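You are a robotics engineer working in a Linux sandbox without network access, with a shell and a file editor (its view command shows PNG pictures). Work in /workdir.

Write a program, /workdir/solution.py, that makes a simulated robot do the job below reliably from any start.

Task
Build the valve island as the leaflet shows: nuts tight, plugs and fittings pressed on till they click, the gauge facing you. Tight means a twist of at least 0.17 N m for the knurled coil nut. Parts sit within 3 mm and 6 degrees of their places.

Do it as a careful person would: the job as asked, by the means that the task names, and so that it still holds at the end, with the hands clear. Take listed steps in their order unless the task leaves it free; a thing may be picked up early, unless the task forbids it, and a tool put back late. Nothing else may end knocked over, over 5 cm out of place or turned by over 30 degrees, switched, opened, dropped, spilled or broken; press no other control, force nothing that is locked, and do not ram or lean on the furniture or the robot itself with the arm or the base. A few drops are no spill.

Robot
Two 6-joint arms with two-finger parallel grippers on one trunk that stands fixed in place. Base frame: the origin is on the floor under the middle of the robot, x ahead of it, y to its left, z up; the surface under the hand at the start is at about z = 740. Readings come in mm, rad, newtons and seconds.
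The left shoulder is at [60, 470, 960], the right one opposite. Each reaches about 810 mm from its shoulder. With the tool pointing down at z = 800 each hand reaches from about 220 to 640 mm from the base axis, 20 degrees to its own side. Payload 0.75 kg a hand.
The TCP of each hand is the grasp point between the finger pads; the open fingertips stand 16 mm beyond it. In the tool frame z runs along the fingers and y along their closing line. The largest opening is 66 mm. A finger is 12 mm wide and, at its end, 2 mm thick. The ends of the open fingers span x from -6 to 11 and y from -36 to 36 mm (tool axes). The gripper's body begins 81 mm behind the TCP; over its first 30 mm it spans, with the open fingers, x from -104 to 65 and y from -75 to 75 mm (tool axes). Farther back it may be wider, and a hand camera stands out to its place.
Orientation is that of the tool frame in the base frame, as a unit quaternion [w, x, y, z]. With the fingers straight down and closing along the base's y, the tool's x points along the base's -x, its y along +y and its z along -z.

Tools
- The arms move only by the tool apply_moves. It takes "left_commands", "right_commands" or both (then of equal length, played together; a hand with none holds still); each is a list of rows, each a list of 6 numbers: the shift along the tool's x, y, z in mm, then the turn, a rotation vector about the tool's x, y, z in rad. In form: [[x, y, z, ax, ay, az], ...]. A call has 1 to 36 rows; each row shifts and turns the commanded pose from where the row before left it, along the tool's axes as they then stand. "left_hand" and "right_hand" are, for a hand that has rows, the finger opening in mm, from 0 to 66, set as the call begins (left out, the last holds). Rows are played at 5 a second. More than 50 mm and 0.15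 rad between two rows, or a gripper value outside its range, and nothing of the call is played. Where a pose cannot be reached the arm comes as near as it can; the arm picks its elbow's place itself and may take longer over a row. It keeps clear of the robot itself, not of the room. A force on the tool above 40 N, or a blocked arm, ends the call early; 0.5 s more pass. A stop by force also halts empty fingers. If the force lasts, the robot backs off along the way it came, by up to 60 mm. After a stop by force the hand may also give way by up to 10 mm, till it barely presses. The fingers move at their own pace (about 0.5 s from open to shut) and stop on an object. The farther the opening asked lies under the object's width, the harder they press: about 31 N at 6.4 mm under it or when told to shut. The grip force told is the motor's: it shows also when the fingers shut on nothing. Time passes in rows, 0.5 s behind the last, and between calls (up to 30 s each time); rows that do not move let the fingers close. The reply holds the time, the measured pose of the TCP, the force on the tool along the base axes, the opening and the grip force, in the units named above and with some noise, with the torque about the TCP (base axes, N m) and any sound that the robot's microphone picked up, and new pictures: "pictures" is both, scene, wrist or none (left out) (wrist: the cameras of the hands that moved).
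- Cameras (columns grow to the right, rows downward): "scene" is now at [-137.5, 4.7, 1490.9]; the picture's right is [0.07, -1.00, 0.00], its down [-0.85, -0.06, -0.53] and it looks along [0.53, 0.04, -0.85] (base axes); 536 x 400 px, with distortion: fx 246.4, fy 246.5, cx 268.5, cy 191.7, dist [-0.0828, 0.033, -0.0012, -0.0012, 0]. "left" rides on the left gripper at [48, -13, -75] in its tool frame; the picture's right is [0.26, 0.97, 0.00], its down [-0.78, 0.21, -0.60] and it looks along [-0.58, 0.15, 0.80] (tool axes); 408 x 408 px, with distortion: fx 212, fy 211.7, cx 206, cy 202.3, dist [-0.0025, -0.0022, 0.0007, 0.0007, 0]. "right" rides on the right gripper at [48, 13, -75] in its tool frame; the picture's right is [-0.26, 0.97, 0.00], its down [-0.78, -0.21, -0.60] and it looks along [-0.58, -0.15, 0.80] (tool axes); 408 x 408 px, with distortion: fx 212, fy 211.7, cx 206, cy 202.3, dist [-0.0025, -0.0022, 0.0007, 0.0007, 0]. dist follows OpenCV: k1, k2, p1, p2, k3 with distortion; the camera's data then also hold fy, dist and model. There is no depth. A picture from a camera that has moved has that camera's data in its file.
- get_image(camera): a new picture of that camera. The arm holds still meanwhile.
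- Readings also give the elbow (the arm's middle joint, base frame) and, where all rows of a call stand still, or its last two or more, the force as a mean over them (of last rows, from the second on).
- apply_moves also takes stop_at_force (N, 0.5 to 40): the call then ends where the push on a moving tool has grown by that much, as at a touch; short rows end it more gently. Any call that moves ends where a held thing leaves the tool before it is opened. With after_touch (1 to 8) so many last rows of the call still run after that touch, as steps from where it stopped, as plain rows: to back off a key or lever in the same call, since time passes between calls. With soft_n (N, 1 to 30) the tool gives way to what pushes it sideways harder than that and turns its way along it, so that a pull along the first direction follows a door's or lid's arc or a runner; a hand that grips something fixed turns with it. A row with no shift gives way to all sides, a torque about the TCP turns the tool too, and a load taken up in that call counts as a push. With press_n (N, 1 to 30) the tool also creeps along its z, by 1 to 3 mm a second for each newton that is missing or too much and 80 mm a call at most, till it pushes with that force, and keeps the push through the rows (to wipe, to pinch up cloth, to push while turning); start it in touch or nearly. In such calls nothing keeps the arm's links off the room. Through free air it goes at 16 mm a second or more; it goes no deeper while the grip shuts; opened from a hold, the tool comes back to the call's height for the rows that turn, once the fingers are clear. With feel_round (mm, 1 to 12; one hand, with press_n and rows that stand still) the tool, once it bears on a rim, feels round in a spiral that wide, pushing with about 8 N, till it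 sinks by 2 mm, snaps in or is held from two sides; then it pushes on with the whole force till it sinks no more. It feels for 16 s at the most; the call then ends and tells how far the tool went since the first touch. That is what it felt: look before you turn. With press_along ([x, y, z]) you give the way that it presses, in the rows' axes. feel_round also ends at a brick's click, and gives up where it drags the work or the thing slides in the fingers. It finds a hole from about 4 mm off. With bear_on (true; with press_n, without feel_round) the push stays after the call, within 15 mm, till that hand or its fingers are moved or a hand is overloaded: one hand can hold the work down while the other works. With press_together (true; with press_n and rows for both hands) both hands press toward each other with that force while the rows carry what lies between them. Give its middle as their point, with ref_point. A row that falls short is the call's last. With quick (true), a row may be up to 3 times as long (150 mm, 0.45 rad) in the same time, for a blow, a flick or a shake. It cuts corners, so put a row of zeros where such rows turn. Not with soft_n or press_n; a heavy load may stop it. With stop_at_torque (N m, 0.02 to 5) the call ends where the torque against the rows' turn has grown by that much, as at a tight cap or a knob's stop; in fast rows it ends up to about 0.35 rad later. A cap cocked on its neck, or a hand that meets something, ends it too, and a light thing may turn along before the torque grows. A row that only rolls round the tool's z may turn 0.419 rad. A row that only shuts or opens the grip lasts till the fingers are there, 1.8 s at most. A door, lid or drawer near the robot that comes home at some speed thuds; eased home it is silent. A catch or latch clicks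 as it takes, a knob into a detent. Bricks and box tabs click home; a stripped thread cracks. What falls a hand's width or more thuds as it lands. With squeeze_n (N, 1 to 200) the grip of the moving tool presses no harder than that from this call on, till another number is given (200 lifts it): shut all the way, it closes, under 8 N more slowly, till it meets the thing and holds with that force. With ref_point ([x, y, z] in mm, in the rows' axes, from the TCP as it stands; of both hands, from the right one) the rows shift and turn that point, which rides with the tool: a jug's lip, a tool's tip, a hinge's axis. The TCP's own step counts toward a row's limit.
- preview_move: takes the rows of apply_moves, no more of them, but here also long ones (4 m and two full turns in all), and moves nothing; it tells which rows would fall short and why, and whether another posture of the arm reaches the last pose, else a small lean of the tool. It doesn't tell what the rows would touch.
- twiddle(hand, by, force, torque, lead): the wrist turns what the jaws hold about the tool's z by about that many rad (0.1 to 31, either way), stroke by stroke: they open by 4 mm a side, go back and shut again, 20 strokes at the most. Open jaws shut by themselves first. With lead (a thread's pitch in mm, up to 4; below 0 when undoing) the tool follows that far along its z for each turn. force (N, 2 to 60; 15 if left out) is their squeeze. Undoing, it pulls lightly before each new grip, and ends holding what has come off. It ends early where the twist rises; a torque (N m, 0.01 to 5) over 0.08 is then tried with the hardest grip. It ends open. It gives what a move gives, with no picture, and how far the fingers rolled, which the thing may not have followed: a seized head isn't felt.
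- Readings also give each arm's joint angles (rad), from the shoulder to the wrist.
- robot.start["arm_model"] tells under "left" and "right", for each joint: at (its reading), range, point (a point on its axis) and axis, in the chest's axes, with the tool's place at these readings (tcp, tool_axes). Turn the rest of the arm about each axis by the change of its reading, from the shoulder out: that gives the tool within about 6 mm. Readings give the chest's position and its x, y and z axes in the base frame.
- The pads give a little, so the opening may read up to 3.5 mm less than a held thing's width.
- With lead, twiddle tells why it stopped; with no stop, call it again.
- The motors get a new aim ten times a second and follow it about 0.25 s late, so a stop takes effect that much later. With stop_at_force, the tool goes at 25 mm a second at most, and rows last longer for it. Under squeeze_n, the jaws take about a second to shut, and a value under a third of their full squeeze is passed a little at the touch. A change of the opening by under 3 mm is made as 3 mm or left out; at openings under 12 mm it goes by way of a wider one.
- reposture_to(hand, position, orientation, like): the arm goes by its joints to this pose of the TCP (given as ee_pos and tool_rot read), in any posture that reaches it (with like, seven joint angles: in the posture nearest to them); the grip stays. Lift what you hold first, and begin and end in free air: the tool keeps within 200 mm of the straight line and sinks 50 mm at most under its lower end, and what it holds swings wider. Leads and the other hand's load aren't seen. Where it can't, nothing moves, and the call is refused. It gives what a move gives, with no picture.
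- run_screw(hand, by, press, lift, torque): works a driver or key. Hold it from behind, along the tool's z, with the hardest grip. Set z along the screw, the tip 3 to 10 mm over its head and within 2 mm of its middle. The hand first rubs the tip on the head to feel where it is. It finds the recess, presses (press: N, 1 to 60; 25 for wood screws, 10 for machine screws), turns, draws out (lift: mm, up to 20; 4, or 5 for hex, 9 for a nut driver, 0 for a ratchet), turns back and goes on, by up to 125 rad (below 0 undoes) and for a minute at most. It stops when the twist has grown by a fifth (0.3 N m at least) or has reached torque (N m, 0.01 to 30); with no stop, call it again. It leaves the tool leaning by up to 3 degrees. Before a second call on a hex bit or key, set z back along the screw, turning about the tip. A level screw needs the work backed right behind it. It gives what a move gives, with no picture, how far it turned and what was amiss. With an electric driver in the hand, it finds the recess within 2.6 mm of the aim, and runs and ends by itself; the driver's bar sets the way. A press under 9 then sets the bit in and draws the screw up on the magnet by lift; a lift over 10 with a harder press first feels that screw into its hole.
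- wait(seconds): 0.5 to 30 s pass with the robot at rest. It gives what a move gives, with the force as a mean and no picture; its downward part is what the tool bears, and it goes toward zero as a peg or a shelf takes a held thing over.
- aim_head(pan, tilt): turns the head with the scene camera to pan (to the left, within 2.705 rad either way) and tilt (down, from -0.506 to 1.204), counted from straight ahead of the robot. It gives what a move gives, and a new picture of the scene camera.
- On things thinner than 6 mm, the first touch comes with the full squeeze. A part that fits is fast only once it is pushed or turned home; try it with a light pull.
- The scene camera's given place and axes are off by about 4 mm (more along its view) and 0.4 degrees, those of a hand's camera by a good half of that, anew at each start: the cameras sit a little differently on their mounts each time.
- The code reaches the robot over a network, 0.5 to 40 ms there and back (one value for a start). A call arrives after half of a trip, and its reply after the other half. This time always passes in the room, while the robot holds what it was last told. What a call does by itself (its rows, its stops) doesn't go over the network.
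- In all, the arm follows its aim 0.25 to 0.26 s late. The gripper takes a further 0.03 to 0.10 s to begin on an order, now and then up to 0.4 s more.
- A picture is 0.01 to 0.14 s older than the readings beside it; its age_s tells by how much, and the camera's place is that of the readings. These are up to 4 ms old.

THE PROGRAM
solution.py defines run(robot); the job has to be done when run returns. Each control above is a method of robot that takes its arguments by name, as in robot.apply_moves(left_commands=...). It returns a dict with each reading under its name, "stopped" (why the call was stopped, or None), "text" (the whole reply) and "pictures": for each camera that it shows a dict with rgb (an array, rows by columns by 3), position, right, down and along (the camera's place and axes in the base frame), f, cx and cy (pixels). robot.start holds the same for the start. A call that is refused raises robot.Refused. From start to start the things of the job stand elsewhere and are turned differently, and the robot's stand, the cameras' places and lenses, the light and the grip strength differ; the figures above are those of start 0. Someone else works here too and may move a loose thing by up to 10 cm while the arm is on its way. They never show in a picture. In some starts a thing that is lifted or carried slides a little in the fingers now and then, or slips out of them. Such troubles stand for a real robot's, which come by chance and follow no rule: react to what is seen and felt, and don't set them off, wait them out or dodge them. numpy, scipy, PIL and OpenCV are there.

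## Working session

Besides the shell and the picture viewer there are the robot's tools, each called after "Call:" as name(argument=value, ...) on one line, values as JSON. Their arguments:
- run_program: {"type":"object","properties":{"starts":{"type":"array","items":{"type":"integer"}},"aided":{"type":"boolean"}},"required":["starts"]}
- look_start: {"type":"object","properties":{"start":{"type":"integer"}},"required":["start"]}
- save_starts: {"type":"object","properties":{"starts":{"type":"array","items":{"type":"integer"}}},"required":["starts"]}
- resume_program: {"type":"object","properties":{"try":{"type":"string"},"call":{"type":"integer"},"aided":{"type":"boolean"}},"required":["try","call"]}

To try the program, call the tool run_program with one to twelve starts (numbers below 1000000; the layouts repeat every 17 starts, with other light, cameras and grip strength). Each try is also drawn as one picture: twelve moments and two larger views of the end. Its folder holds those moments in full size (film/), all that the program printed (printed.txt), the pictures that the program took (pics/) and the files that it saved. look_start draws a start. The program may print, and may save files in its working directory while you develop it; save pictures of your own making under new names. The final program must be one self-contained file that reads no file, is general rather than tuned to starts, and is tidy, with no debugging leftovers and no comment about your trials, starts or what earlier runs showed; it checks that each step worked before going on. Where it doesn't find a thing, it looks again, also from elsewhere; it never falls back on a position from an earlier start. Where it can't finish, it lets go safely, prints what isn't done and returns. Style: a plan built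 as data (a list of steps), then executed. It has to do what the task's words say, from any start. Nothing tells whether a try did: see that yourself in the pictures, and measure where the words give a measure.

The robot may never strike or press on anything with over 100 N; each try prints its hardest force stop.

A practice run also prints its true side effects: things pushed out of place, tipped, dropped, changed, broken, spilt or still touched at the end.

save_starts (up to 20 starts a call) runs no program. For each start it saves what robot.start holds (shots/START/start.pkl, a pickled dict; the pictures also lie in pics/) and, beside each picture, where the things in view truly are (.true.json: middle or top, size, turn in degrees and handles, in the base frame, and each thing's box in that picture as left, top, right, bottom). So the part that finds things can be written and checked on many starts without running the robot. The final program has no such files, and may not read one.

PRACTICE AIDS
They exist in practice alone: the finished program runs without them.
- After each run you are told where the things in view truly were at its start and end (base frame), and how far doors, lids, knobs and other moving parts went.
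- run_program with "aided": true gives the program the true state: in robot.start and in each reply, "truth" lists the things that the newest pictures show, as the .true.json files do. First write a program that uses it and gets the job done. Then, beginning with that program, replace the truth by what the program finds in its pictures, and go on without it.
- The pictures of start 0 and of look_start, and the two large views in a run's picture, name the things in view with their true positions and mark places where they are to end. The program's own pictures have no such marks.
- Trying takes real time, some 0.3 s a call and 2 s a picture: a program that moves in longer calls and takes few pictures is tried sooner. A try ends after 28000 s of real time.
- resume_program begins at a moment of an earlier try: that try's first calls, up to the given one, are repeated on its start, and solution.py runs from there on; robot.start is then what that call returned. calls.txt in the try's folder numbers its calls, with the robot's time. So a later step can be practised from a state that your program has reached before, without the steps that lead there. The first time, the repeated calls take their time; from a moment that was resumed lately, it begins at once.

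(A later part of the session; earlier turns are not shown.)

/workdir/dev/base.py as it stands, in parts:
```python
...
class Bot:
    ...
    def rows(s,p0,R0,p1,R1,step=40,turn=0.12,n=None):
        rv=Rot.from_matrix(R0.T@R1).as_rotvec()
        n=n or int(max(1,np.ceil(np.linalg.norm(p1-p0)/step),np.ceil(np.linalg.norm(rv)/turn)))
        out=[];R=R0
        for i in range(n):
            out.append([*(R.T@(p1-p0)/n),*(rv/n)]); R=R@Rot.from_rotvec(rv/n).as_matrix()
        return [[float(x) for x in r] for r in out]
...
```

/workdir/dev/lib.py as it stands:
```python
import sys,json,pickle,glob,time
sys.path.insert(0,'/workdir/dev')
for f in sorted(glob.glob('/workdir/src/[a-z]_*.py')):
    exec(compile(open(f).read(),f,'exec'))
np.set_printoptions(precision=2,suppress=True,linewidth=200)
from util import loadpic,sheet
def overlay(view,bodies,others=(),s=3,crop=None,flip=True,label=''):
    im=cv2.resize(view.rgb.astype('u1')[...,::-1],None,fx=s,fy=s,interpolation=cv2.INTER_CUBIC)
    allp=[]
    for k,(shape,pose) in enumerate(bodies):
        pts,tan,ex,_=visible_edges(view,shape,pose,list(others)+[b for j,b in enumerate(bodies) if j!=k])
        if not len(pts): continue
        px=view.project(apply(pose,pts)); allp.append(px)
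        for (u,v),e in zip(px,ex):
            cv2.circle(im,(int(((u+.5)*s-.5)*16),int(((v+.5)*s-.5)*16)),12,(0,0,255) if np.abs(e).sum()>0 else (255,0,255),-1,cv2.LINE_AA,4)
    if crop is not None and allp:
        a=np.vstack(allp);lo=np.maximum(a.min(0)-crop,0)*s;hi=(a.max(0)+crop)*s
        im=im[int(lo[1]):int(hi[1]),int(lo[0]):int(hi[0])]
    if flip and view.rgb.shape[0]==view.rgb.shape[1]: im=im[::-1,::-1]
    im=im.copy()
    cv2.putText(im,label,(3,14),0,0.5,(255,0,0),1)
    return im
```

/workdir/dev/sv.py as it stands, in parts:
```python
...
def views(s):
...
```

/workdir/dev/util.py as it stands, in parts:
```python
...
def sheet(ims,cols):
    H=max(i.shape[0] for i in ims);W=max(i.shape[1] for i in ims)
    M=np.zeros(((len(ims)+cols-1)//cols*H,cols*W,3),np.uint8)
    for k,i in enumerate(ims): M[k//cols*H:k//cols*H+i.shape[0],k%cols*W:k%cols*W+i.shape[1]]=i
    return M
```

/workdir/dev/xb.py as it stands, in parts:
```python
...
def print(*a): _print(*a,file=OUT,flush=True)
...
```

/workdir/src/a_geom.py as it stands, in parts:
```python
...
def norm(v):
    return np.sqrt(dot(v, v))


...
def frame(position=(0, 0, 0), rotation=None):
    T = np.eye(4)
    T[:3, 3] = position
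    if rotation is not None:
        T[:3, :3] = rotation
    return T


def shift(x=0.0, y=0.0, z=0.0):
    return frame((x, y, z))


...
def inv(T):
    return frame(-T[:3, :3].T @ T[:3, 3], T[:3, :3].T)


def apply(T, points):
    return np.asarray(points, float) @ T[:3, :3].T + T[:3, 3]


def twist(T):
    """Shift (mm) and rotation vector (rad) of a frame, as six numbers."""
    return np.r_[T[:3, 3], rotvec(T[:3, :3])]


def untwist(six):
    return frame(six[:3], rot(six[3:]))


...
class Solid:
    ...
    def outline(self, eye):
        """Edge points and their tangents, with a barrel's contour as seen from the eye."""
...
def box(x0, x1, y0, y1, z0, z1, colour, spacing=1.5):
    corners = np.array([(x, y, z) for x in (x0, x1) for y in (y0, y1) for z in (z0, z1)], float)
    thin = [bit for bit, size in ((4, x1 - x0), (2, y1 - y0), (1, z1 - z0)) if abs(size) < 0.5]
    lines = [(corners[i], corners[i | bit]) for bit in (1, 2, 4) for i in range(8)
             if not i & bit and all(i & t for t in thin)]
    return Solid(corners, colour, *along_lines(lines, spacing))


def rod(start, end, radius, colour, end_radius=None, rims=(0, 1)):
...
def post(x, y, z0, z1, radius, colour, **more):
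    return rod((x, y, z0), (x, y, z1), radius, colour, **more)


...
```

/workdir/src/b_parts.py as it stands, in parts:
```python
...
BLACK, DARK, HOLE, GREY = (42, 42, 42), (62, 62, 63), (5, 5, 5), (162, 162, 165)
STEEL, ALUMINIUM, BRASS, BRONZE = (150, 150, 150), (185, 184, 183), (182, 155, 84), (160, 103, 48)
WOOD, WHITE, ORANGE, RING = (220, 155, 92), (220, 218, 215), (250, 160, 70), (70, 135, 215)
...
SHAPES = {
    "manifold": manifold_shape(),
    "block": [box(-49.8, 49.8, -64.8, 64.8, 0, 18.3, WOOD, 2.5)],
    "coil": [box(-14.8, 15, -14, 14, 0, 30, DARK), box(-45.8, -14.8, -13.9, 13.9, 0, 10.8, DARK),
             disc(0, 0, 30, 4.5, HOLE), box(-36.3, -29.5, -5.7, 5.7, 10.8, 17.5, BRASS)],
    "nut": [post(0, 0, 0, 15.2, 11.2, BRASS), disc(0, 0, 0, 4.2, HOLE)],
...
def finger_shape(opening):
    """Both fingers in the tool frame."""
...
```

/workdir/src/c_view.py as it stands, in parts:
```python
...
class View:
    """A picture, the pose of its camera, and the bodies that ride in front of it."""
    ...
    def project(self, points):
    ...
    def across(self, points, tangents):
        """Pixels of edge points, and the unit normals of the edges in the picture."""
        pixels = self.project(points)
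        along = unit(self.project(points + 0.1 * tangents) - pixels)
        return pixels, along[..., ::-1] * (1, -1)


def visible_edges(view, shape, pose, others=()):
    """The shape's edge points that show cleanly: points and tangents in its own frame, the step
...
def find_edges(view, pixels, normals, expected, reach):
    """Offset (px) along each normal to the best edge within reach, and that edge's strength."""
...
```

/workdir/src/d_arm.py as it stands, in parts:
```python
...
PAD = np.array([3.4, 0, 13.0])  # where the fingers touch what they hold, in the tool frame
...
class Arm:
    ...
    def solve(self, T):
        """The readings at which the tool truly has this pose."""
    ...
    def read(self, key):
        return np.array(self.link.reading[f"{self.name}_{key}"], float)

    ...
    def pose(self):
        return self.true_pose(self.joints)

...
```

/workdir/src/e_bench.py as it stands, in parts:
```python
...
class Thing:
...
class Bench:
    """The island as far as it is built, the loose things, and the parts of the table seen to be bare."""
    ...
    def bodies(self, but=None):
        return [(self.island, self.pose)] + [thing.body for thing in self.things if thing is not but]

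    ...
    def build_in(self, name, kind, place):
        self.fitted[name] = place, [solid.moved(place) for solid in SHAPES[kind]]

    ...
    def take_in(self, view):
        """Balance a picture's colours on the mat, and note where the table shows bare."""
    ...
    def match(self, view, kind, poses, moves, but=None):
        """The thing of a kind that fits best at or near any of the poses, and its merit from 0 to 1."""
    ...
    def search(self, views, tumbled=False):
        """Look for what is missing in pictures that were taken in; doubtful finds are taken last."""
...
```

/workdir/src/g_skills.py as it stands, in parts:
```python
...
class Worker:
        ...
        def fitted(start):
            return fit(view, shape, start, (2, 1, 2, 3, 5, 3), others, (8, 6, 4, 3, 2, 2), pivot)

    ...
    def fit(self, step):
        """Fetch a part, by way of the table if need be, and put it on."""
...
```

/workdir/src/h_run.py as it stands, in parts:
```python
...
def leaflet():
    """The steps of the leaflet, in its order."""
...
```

```bash
cd /workdir && awk '/===== fit green nut/{f=1} /===== tighten green nut/{f=0} f' runs/023_start3/out.txt | cut -c1-170 | head -50; ls runs/023_start1/pics | sed -n '24,42p' | tr '\n' ' '
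```

```text
[421 p68 t836 c33] ===== fit green nut
[421 p68 t836 c33] STEP fit green nut 1
[421 p68 t836 c33] take nut right 3.9 [ 471.21 -308.32  740.33] [0.  0.  8.5] True
[426 p69 t848 c33]   match nut 0.91 (array([ 470.52, -308.69,  741.76]), -79, 0)
[428 p69 t850 c33]   miss [ 2.25 -0.17  0.09] 31.6
[429 p69 t852 c33]   shut 22.8 33.0
[434 p70 t865 c33]   hold 0.78 38 [ 0.75  0.51 -1.42  0.46 -0.23  0.15]
[434 p70 t865 c34]   register False 0.86 708 [-0.13  0.36 -0.23 -0.14 -0.11 -0.08]
[436 p71 t867 c34]   hold 0.81 38 [-0.04  0.19  0.15  0.43  0.31  0.25]
[436 p71 t867 c34]   register False 0.82 716 [-0.22  0.11 -0.21 -0.14 -0.16  0.01]
[437 p71 t868 c34]    low [ 0.68  0.81 16.85] [-0.5 -0.8] 0 0 [-1.  -1.3  3.1] 22.8 []
[438 p71 t870 c34]    low [-1.2  -1.06 12.21] [-0.77 -1.12] 0 0 [-13.1  -8.7   1.6] 22.8 []
[439 p71 t873 c34]    low [-0.59 -1.04 11.85] [-0.29 -0.7 ] 1 0 [9.8 6.1 1.5] 22.8 []
[440 p71 t875 c34]    low [-0.66 -0.84 10.96] [-0.05 -0.28] 2 2 [12.3  8.  -0.3] 22.7 []
[441 p71 t878 c34]    low [-0.33 -1.02 10.01] [0.21 0.06] 3 3 [-12.3  -9.5   6.3] 22.4 []
[442 p71 t880 c34]    low [-0.51 -0.87  9.18] [0.35 0.46] 4 4 [12.2  7.5  1.4] 22.1 []
[446 p71 t890 c34] lost nut
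[447 p72 t890 c35]   register False 0.84 418 [ 0.34 -0.16  1.05  0.02  0.06  0.25]
[447 p72 t890 c35]   inspect green nut 1.0 70 [-0.17 -0.74 12.39  0.73 -0.71  0.  ]
[447 p72 t890 c35] TROUBLE the green nut is not home
[448 p72 t892 c35] STEP fit green nut 2
[448 p72 t892 c35] take nut right 3.0 [591.21 -43.3  835.99] [0.  0.  8.5] True
[451 p73 t901 c35]   match nut 0.76 (array([589.72, -44.15, 833.96]), -130, 1)
[453 p73 t903 c35]   miss [ 0.84 -0.39 -0.59] 31.6
[454 p73 t904 c35]   shut 22.5 33.2
[458 p74 t908 c35]   hold 0.83 59 [-0.67 -0.07  3.36  0.76  0.45 -0.49]
[458 p74 t908 c36]   register False 0.83 652 [ 0.23  0.49  0.12  0.19 -0.22  0.16]
[460 p75 t910 c36]   hold 0.82 60 [-0.11 -0.03  0.39 -0.35 -0.24  0.23]
[460 p75 t910 c36]   register False 0.89 634 [-0.01  0.05 -0.04  0.02  0.08 -0.04]
[461 p75 t911 c36]    low [ 0.99 -0.11 11.23] [ 0.07 -0.06] 0 0 [-6.4 -3.6  1.2] 22.5 []
[462 p75 t913 c36]    low [0.25 0.22 7.85] [-0.32 -0.01] 0 0 [16.  11.1 -3.5] 22.5 []
[466 p75 t919 c36] lost nut
[467 p76 t919 c36]   register False 0.8 636 [-0.18 -0.12  0.3   0.2  -0.01  0.11]
[467 p76 t919 c36]   inspect green nut 0.85 70 [-1.02 -0.19  8.49 -0.14  0.17  0.  ]
040_right.png 043_right.json 043_right.png 047_right.json 047_right.png 054_left.json 054_left.png 062_left.json 062_left.png 065_left.json 065_left.png 090_left.json 090_left.png 094_left.json 094_left.png 098_left.json 098_left.png 106_left.json 106_left.png 
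```

```bash
cd /workdir && cat tmp/v.py; cat dev/util.py | head -40
```

```text
exec(open('/workdir/dev/sv.py').read())
V=pickle.load(open('tmp/views.pkl','rb'));s=int(sys.argv[1])
ims=[p['rgb'][::-1,::-1,::-1] for p,*_ in V[s][1]]
sc=cv2.resize(V[s][0]['rgb'][...,::-1],None,fx=1.5,fy=1.5,interpolation=cv2.INTER_CUBIC)
M_=sheet(ims,5)
out=np.zeros((M_.shape[0]+sc.shape[0],M_.shape[1],3),'u1');out[:M_.shape[0]]=M_;out[M_.shape[0]:,:sc.shape[1]]=sc
cv2.imwrite('tmp/v.png',out)
import cv2,numpy as np,json,pickle
def loadpic(path):
    p=json.load(open(path+'.json'))
    for k in ('position','right','down','along','dist'): p[k]=np.array(p[k],float)
    p['rgb']=cv2.imread(path+'.png')[...,::-1].copy()
    return p
def proj(p,P):
    R=np.array([p['right'],p['down'],p['along']])
    return cv2.projectPoints((np.reshape(P,(-1,3))-p['position'])@R.T,np.zeros(3),np.zeros(3),np.array([[p['f'],0,p['cx']],[0,p['fy'],p['cy']],[0,0,1]]),p['dist'])[0].reshape(-1,2)
def rect(p,x0,x1,y0,y1,z,s):
    ys,xs=np.meshgrid(np.arange(y1,y0,-1/s),np.arange(x1,x0,-1/s))
    uv=proj(p,np.stack([xs,ys,0*xs+z],-1)).reshape(*xs.shape,2).astype('f4')
    im=cv2.remap(p['rgb'][...,::-1],uv[...,0],uv[...,1],cv2.INTER_CUBIC)
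    for x in range(int(x0)//10*10,int(x1),10):
        v=int((x1-x)*s);cv2.line(im,(0,v),(6,v),(0,0,255))
        if x%20==0: cv2.putText(im,str(x),(8,v+4),0,0.35,(0,0,255))
    for y in range(int(y0)//10*10,int(y1),10):
        u=int((y1-y)*s);cv2.line(im,(u,0),(u,6),(0,0,255))
        if y%20==0: cv2.putText(im,str(y),(u-10,18),0,0.35,(0,0,255))
    return im
def zoom(p,u0,v0,u1,v1,s):
    im=cv2.resize(p['rgb'][v0:v1,u0:u1,::-1],None,fx=s,fy=s,interpolation=cv2.INTER_CUBIC)
    for u in range(u0//10*10+10,u1,10):
        x=int((u-u0+.5)*s);cv2.line(im,(x,0),(x,6),(0,0,255))
        if u%20==0: cv2.putText(im,str(u),(x-10,18),0,0.35,(0,0,255))
    for v in range(v0//10*10+10,v1,10):
        y=int((v-v0+.5)*s);cv2.line(im,(0,y),(6,y),(0,0,255))
        if v%20==0: cv2.putText(im,str(v),(8,y+4),0,0.35,(0,0,255))
    return im
def sheet(ims,cols):
    H=max(i.shape[0] for i in ims);W=max(i.shape[1] for i in ims)
    M=np.zeros(((len(ims)+cols-1)//cols*H,cols*W,3),np.uint8)
    for k,i in enumerate(ims): M[k//cols*H:k//cols*H+i.shape[0],k%cols*W:k%cols*W+i.shape[1]]=i
    return M
```

```bash
cd /workdir && cat > dev/rv.py <<'E'
exec(open('/workdir/dev/sv.py').read())
import os
QUIET=[False]
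def note(*a):
    if not QUIET[0]: print(*a)
DEG=np.array([1,1,1,57.3,57.3,57.3])
KIND_OF={s.name:s.kind for s in leaflet()}
_c={}
def load(run):
    if run not in _c: _c[run]={v['n']:v for v in pickle.load(open(f'/workdir/runs/{run}/views.pkl','rb'))}
    return _c[run]
def restore(run,n):
    d=load(run)[n];v=View(d['pic'],d['pose'],[(finger_shape(round(d['opening'],1)),d['tool'])])
    b=Bench(d['M'],[]);b.things=[Thing(*t) for t in d['things']]
    for k,p in d['fitted'].items(): b.build_in(k,KIND_OF[k],p)
    b.take_in(v)
    return d,v,b
def nearest(d,b):
    return min(b.things,key=lambda t:norm((t.middle-apply(d['tool'],PAD))[:2]))
E
cat > tmp/a.py <<'E'
exec(open('/workdir/dev/rv.py').read())
ims=[]
for run,n in [('023_start1',101),('023_start1',26),('023_start1',28),('023_start3',98),('023_start2',100),('023_start1',136)]:
    d,v,b=restore(run,n)
    ims.append(cv2.resize(v.rgb.astype('u1')[::-1,::-1,::-1],None,fx=1.5,fy=1.5,interpolation=cv2.INTER_CUBIC))
cv2.imwrite('tmp/a.png',sheet(ims,3))
E
python tmp/a.py
```

```text
(no output)
```

View /workdir/tmp/a.png

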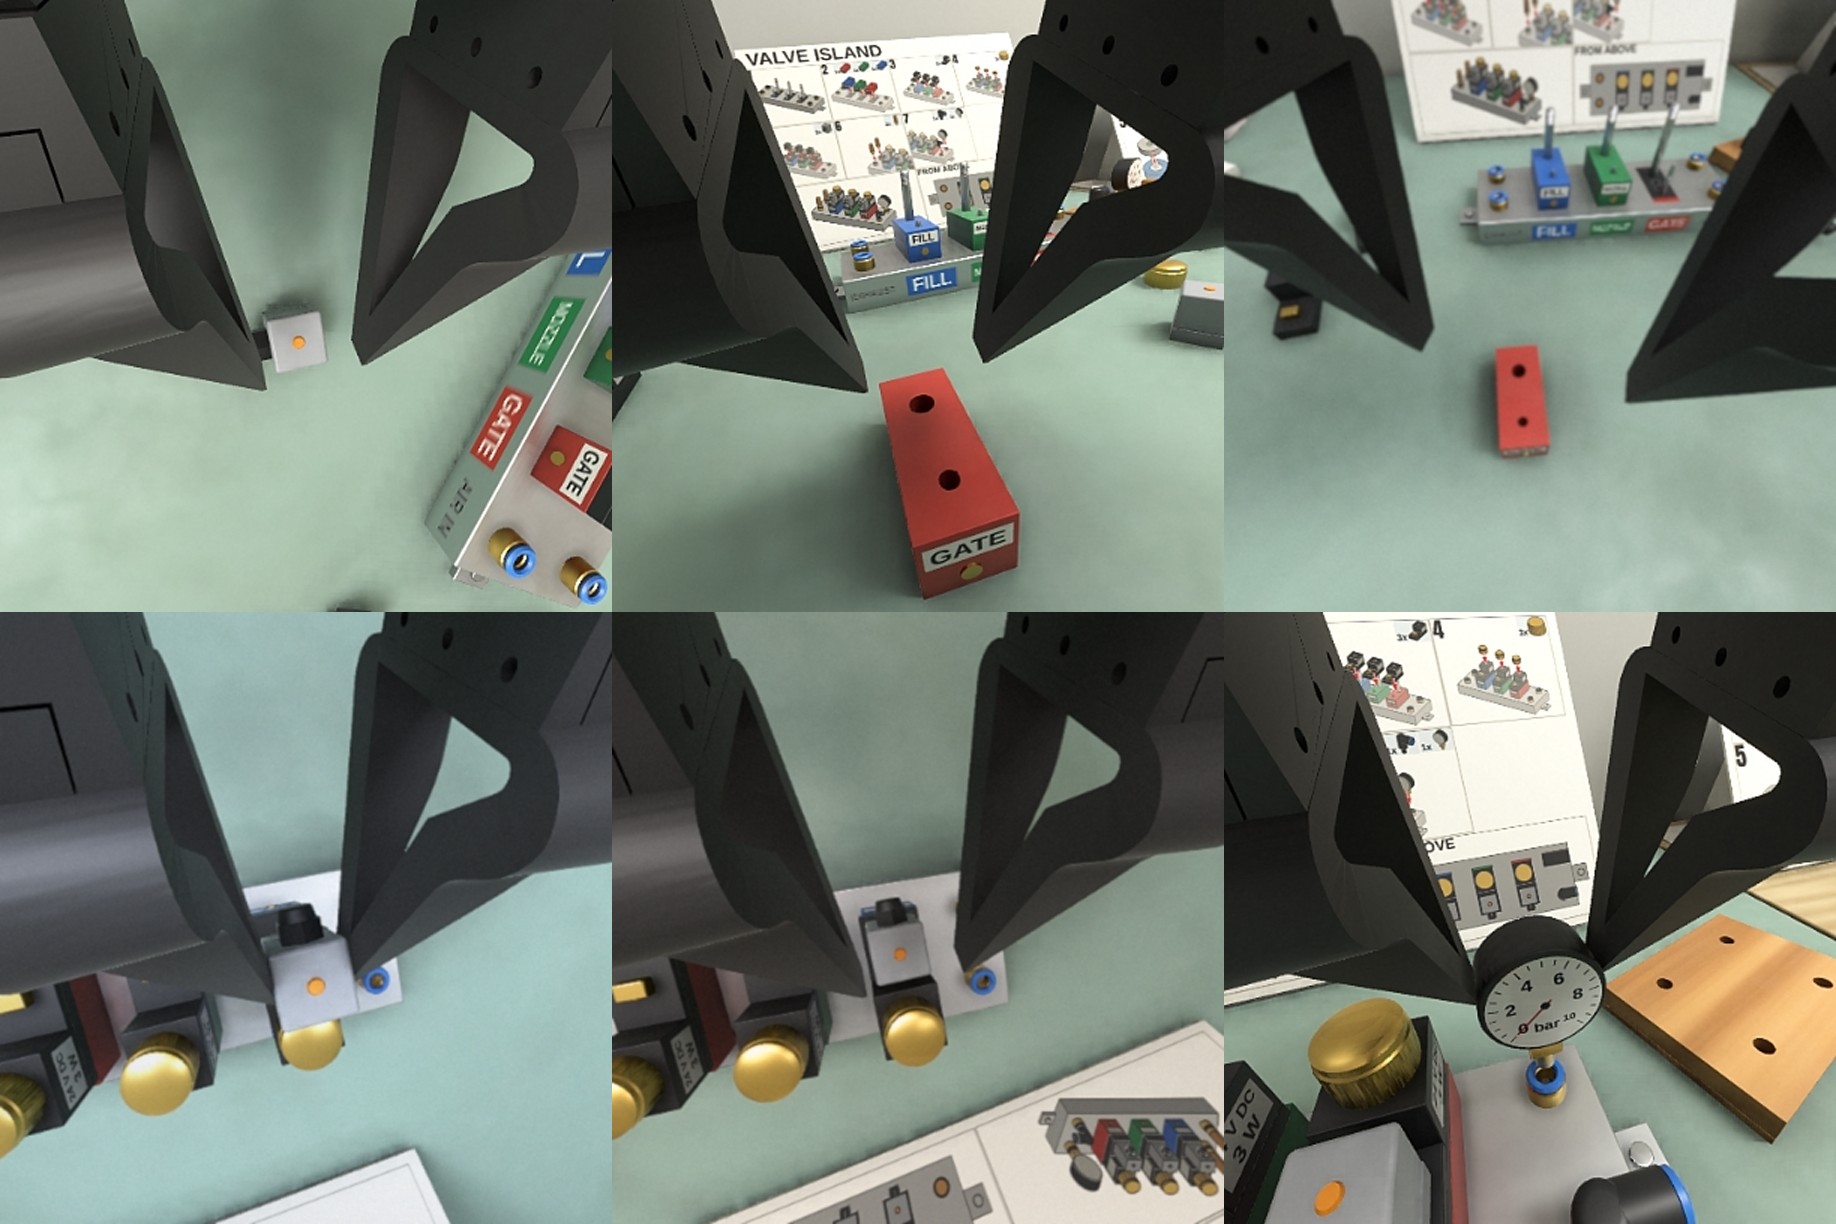

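```bash
cd /workdir && cat >> dev/rv.py <<'E'
import re
def lines(run,pat):
    out=[]
    for l in open(f'/workdir/runs/{run}/out.txt'):
        m=re.match(r'\[(\d+) p(\d+) t\d+ c\d+\]\s+(.*)',l)
        if m and re.search(pat,m[3]): out.append((int(m[2]),m[3]))
    return out
STEPS={s.name:s for s in leaflet()}
def seat_of(b,name):
    s=STEPS[name];return b.pose@(b.fitted[s.base][0] if s.base else np.eye(4))@s.place
def reg(v,b,others=()):
    s=fit(v,b.island,b.pose,(3,3,3,1.5,1.5,1.5),[*v.hiding,*others],(7,5,4,3,2,2,2),frame(apply(v.pose,(0,0,130))))
    v.pose=b.pose@inv(s.pose)@v.pose
    return s
E
cat > tmp/a.py <<'E'
exec(open('/workdir/dev/rv.py').read())
ims=[]
for run,n,name,z in [('023_start3',100,'blue plug',0),('023_start0',92,'blue plug',0),('023_start0',100,'red plug',0),('023_start0',63,'blue nut',0),('023_start3',72,'green nut',11.5),('023_start3',76,'green nut',8.2),('023_start0',106,'rear left silencer',0),('023_start1',129,'front left silencer',0),('023_start2',42,'green coil',0)]:
    d,v,b=restore(run,n);b.fitted.pop(name,None)
    S=SHAPES[STEPS[name].kind];p=seat_of(b,name)@shift(z=z);reg(v,b,[(S,p)])
    s=fit(v,S,p,(1,1,.01,.3,.3,4),v.hiding+b.bodies(),(5,4,3,2,2));print(name,s.share,twist(inv(p)@s.pose)*DEG)
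    im=overlay(v,[(S,s.pose)],v.hiding+b.bodies(),s=6,crop=8,label=name);ims.append(cv2.resize(im,None,fx=520/max(im.shape),fy=520/max(im.shape)))
cv2.imwrite('tmp/a.png',sheet(ims,3))
E
python tmp/a.py
```

```text
blue plug 0.8666666666666667 [-0.2  -0.55  0.    0.01  0.03  1.91]
blue plug 0.6551724137931034 [-0.15  0.87  0.    0.15 -0.    0.47]
red plug 0.7851851851851852 [ 0.07  0.28  0.    0.11 -0.    0.97]
blue nut 0.7386363636363636 [ 0.27  0.12 -0.    0.01 -0.03  0.  ]
green nut 1.0 [-0.49 -0.94  0.    0.03 -0.03 -0.  ]
green nut 0.8292682926829268 [-0.76 -0.02  0.   -0.01  0.02 -0.  ]
rear left silencer 0.7532467532467533 [ 0.56  1.14 -0.   -0.08 -0.01  0.  ]
front left silencer 0.8115942028985508 [-0.47 -0.25 -0.    0.02 -0.01  0.  ]
green coil 0.9608938547486033 [-0.05  0.04  0.   -0.    0.08  0.19]
```

View /workdir/tmp/a.png

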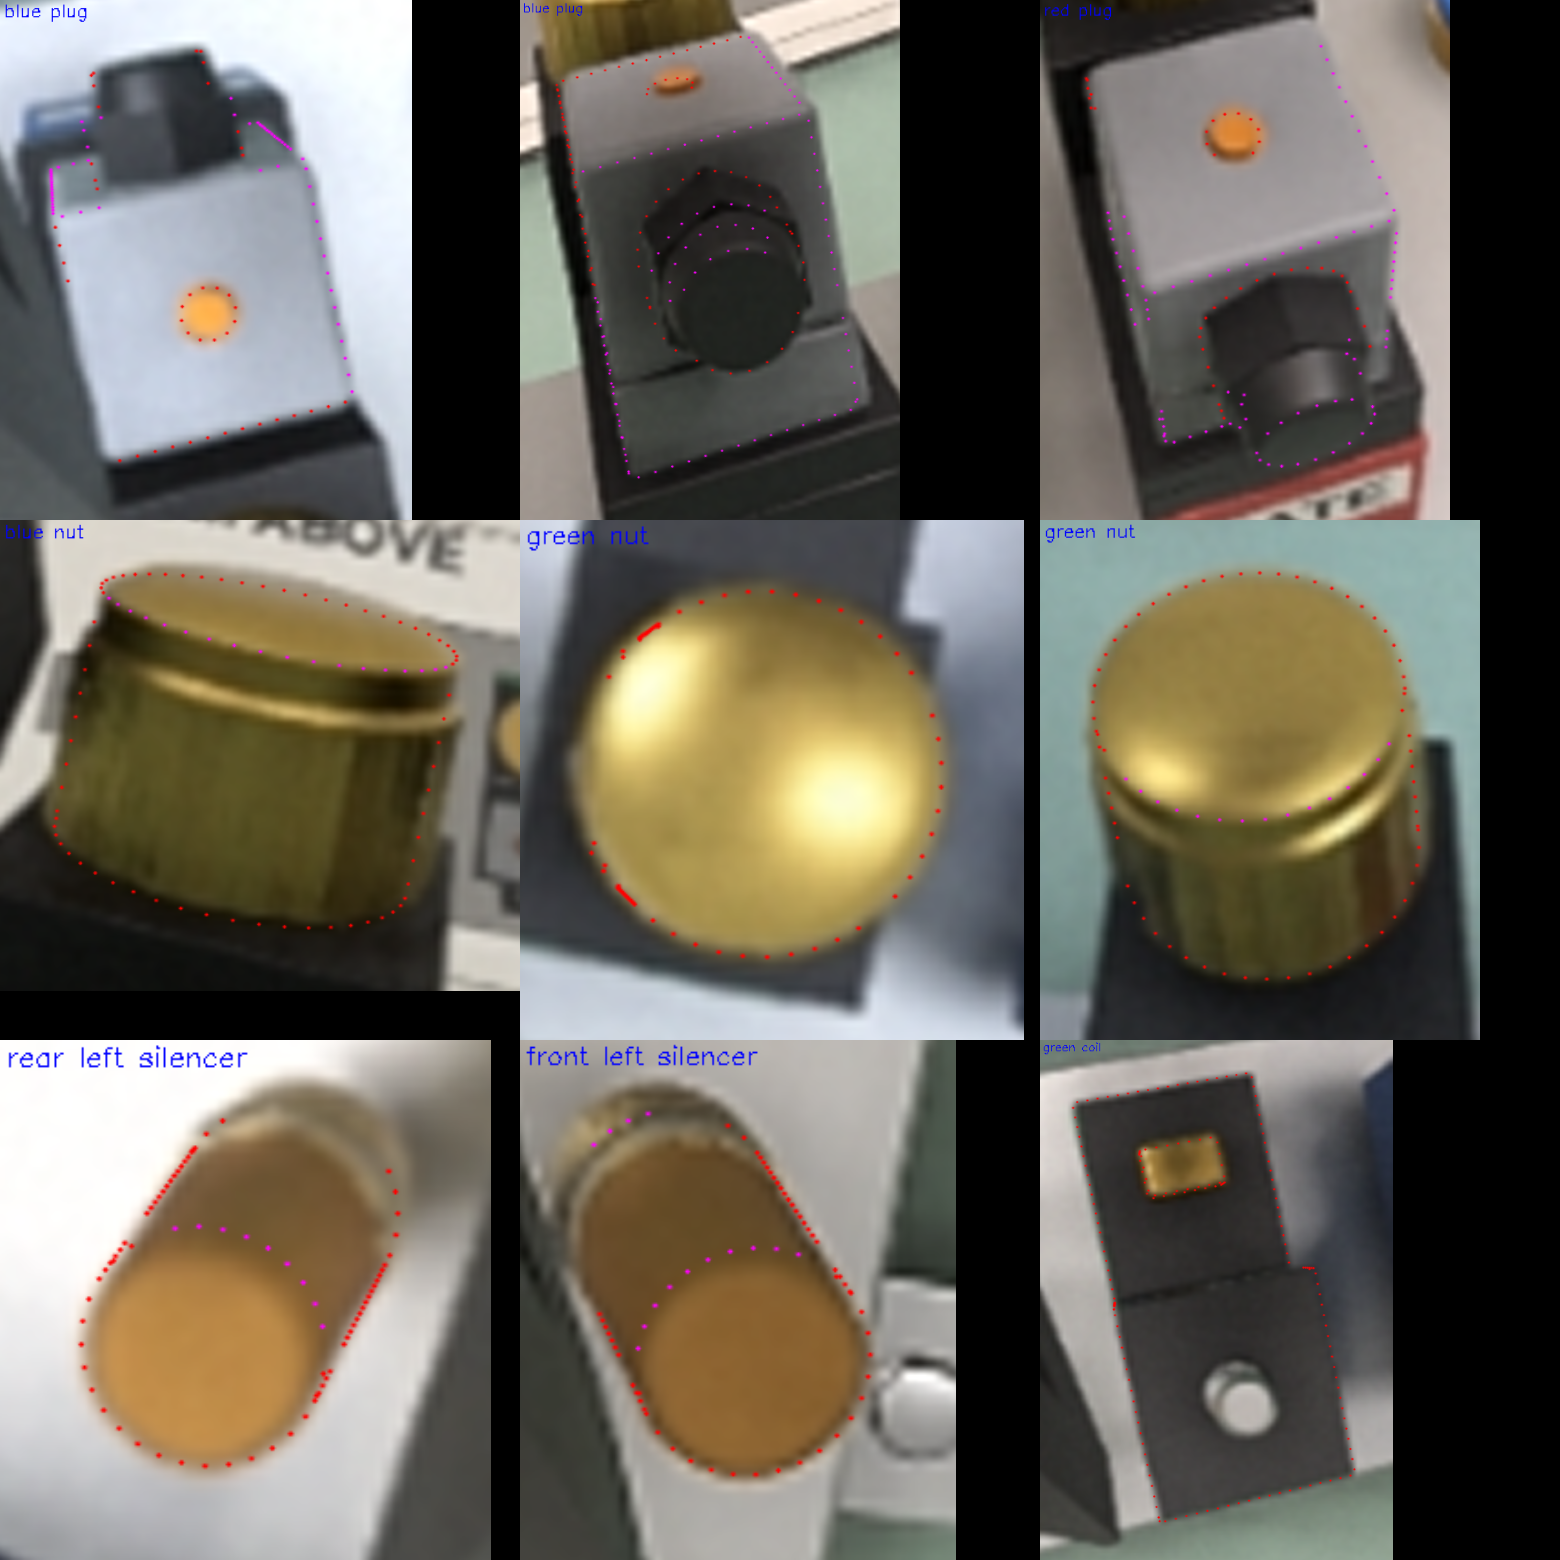

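```bash
cd /workdir && cat > dev/dims.py <<'E'
exec(open('/workdir/dev/rv.py').read())
def gather(runs,kind,hold=True):
    out=[]
    for run in runs:
        for n,l in lines(run,r'^inspect .*'+kind):
            name=re.match(r'inspect (.*?) [01]\.',l)[1];z=float(l.split('[')[1].split()[2])
            d,v,b=restore(run,n);b.fitted.pop(name,None);k=STEPS[name].kind
            known=not(k=='nut' and z>0.3)
            p=seat_of(b,name)@shift(z=0 if known else z);s=reg(v,b,[(SHAPES[k],p)])
            if s.share>.6: out.append((v,p,v.hiding+b.bodies(),np.array([.4,.4,.25 if known else 3,.01,.01,.04]),k,f'{run} {n}'))
        if hold:
            for n,l in lines(run,r'^hold'):
                d=load(run)[n]
                if d['load'] and kind in d['load'][0]:
                    d,v,b=restore(run,n);k=d['load'][0];o=v.hiding+b.bodies()
                    p=fit(v,SHAPES[k],d['tool']@d['load'][1],(2,1,2,3,5,3),o,(8,6,4,3,2,2),d['tool']@frame(PAD)).pose
                    out.append((v,p,o,np.array([3,3,3,.03,.03,.04]),k,f'{run} {n} hold'))
    return out
def bundle(data,make,x0,sig=1.0,rounds=4):
    x0=np.array(x0,float);x=x0.copy();st=np.zeros((len(data),6));N=len(x)
    for it in range(rounds):
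        S=make(x);Sd=[make(x+1e-3*e) for e in np.eye(N)];rows=[]
        for (v,p0,o,sg,k,_),s in zip(data,st):
            p=p0@untwist(s);pts,tan,ex,idx=visible_edges(v,S,p,o)
            px,nr=v.across(apply(p,pts),tan@p[:3,:3].T);off,strg=find_edges(v,px,nr,ex,3 if it<2 else 2)
            eye=apply(inv(p),v.pose[:3,3]);J=[]
            n0=sum(len(a.outline(eye)[0]) for a in S)
            for S2 in Sd:
                q=np.vstack([a.outline(eye)[0] for a in S2])
                J.append(((v.project(apply(p,q[idx]))-px)*nr).sum(1)/1e-3 if len(q)==n0 else 0*off)
            K=[((v.project(apply(p0@untwist(s+d),pts))-px)*nr).sum(1)/d.max() for d in np.diag([1e-2]*3+[1e-4]*3)]
            rows.append((np.array(J).T,np.array(K).T,off,np.clip((strg-.02)/.15,0,1)))
        dx=np.zeros(N);ds=np.zeros_like(st)
        for w in (2,1.4,1,.7,.6):
            A=np.eye(N)/sig**2;g=-(x-x0)/sig**2;keep=[]
            for (J,K,off,tr),D,s,e in zip(rows,data,st,ds):
                W=tr/(1+((off-J@dx-K@e)/w)**2)**2/3
                C=np.linalg.inv((K.T*W)@K+np.diag(D[3]**-2.));B=(J.T*W)@K;h=(K.T*W)@off-s/D[3]**2
                A+=(J.T*W)@J-B@C@B.T;g+=(J.T*W)@off-B@C@h;keep.append((C,B,h))
            dx=np.linalg.solve(A,g);ds=np.array([C@(h-B.T@dx) for C,B,h in keep])
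        x+=dx;st+=ds
        r=np.concatenate([np.abs(off-J@dx-K@e)<1 for (J,K,off,tr),e in zip(rows,ds)])
        print(it,x,'agree',round(r.mean(),3))
    print('sd',np.sqrt(np.diag(np.linalg.inv(A))))
    kn=np.array([D[3][2]<1 for D in data]);print('mean offset',st[kn].mean(0)*DEG,'sd',st[kn].std(0)*DEG)
    return x,st
def freez(data,S):
    print('free z',np.array([twist(inv(p)@fit(v,S,p,(1,1,3,1.5,1.5,4),o,(5,4,3,2,2)).pose)[2] for v,p,o,sg,*_ in data if sg[2]<1]))
RUNS=[f'023_start{s}' for s in range(4)]
E
cat > tmp/a.py <<'E'
exec(open('/workdir/dev/dims.py').read())
D=gather(RUNS,'nut');D=[d for i,d in enumerate(D) if d[3][2]<1 or 'hold' in d[5] or i%3==0];print(len(D))
mk=lambda x:[post(0,0,x[4],x[0],x[1],BRASS),post(0,0,x[0],x[2],x[3],BRASS,rims=(1,))]
x,st=bundle(D,mk,[12.6,11.9,15.6,11.1,0.]);freez(D,mk(x))
D=gather(RUNS,'plug');print(len(D))
mk=lambda x:[box(x[0],x[1],-x[2],x[2],x[4],x[3],GREY),box(x[5],x[6],-x[7],x[7],x[14],x[4],GREY),rod((x[0],0,x[8]),(x[9],0,x[8]),x[10],BLACK),rod((x[9],0,x[8]),(x[11],0,x[8]),x[12],BLACK),post(0,0,x[3],x[13],x[15],ORANGE,rims=(1,))]
x,st=bundle(D,mk,[-10.7,10.7,10.7,27.9,7,-11,11,11,18.3,-16.8,6.6,-20.6,4.9,28.9,0,2.3]);freez(D,mk(x))
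D=gather(RUNS,'silencer');print(len(D))
mk=lambda x:[post(0,0,x[0],x[1],x[2],BRONZE,end_radius=x[3]),post(0,0,x[4],x[0],x[5],BRASS),post(0,0,x[7],x[4],x[6],BRASS,rims=(0,))]
x,st=bundle(D,mk,[16,46,7.5,6.2,11,7.8,4,0]);freez(D,mk(x))
ims=[]
for (v,p,o,*_),s in list(zip(D,st))[:12]:
    im=overlay(v,[(mk(x),p@untwist(s))],o,s=6,crop=8);ims.append(cv2.resize(im,None,fx=420/max(im.shape),fy=420/max(im.shape)))
cv2.imwrite('tmp/a.png',sheet(ims,4))
E
time python tmp/a.py
```

```text
97
0 [11.85 12.   15.05 11.26  0.55] agree 0.903
1 [11.68 12.03 15.04 11.31  0.57] agree 0.923
2 [11.7  12.04 15.04 11.31  0.57] agree 0.925
3 [11.7  12.04 15.04 11.31  0.57] agree 0.925
sd [0.36 0.03 0.05 0.03 0.06]
mean offset [ 0.15 -0.13  0.    0.09  0.05 -0.  ] sd [0.13 0.12 0.11 0.11 0.07 0.  ]
free z [ 0.48  0.03  0.    0.02 -0.04  0.2   0.27 -0.08 -0.1  -0.15  0.19 -0.1  -0.14 -0.18 -0.23  0.16 -0.03  0.07  0.03 -0.12 -0.17  0.35  0.23  0.08  0.3   0.   -0.06 -0.04 -0.05  0.16  0.01  0.14  0.05
  0.13  0.46  0.44 -0.21 -0.24 -0.19]
70
0 [-10.71  11.01  10.79  27.47   7.27 -10.65  11.    11.08  18.04 -16.76   6.36 -20.54   5.15  28.71  -0.27   2.19] agree 0.807
1 [-10.72  11.03  10.79  27.42   7.37 -10.67  11.    11.09  18.13 -16.92   6.17 -20.48   5.17  28.74  -0.23   2.18] agree 0.826
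2 [-10.71  11.03  10.8   27.41   7.38 -10.7   11.    11.08  18.12 -16.99   6.09 -20.39   5.16  28.74  -0.21   2.18] agree 0.844
3 [-10.71  11.03  10.79  27.42   7.2  -10.71  11.    11.08  18.09 -17.07   6.09 -20.36   5.15  28.74  -0.19   2.18] agree 0.848
sd [0.08 0.1  0.04 0.2  0.83 0.15 1.   0.07 0.22 0.16 0.05 0.11 0.05 0.2  0.27 0.04]
mean offset [-0.05 -0.13  0.01  0.12 -0.05  0.15] sd [0.17 0.29 0.04 0.17 0.15 0.62]
free z [ 0.82  0.23 -0.05  0.37 -0.   -0.14 -0.46  1.22  1.01  0.64  1.13  1.44  0.48  0.33  0.31  1.27  0.61  0.95  0.9   1.33  1.46  1.07  0.2 ]
14
0 [17.09 45.54  7.76  6.54 10.95  7.63  3.48 -0.11] agree 0.848
1 [17.12 45.4   7.79  6.55 10.94  7.66  4.   -0.16] agree 0.869
2 [17.13 45.39  7.79  6.55 10.94  7.66  3.47 -0.2 ] agree 0.855
3 [17.12 45.4   7.79  6.55 10.94  7.66  3.47 -0.17] agree 0.859
sd [0.38 0.38 0.1  0.08 0.41 0.14 0.17 0.55]
mean offset [ 0.08 -0.03 -0.01  0.03  0.08  0.  ] sd [0.08 0.05 0.   0.09 0.07 0.  ]
free z [-1.97 -0.97 -1.71 -1.01]
real	0m54.743s
user	1m26.870s
sys	0m7.550s
```

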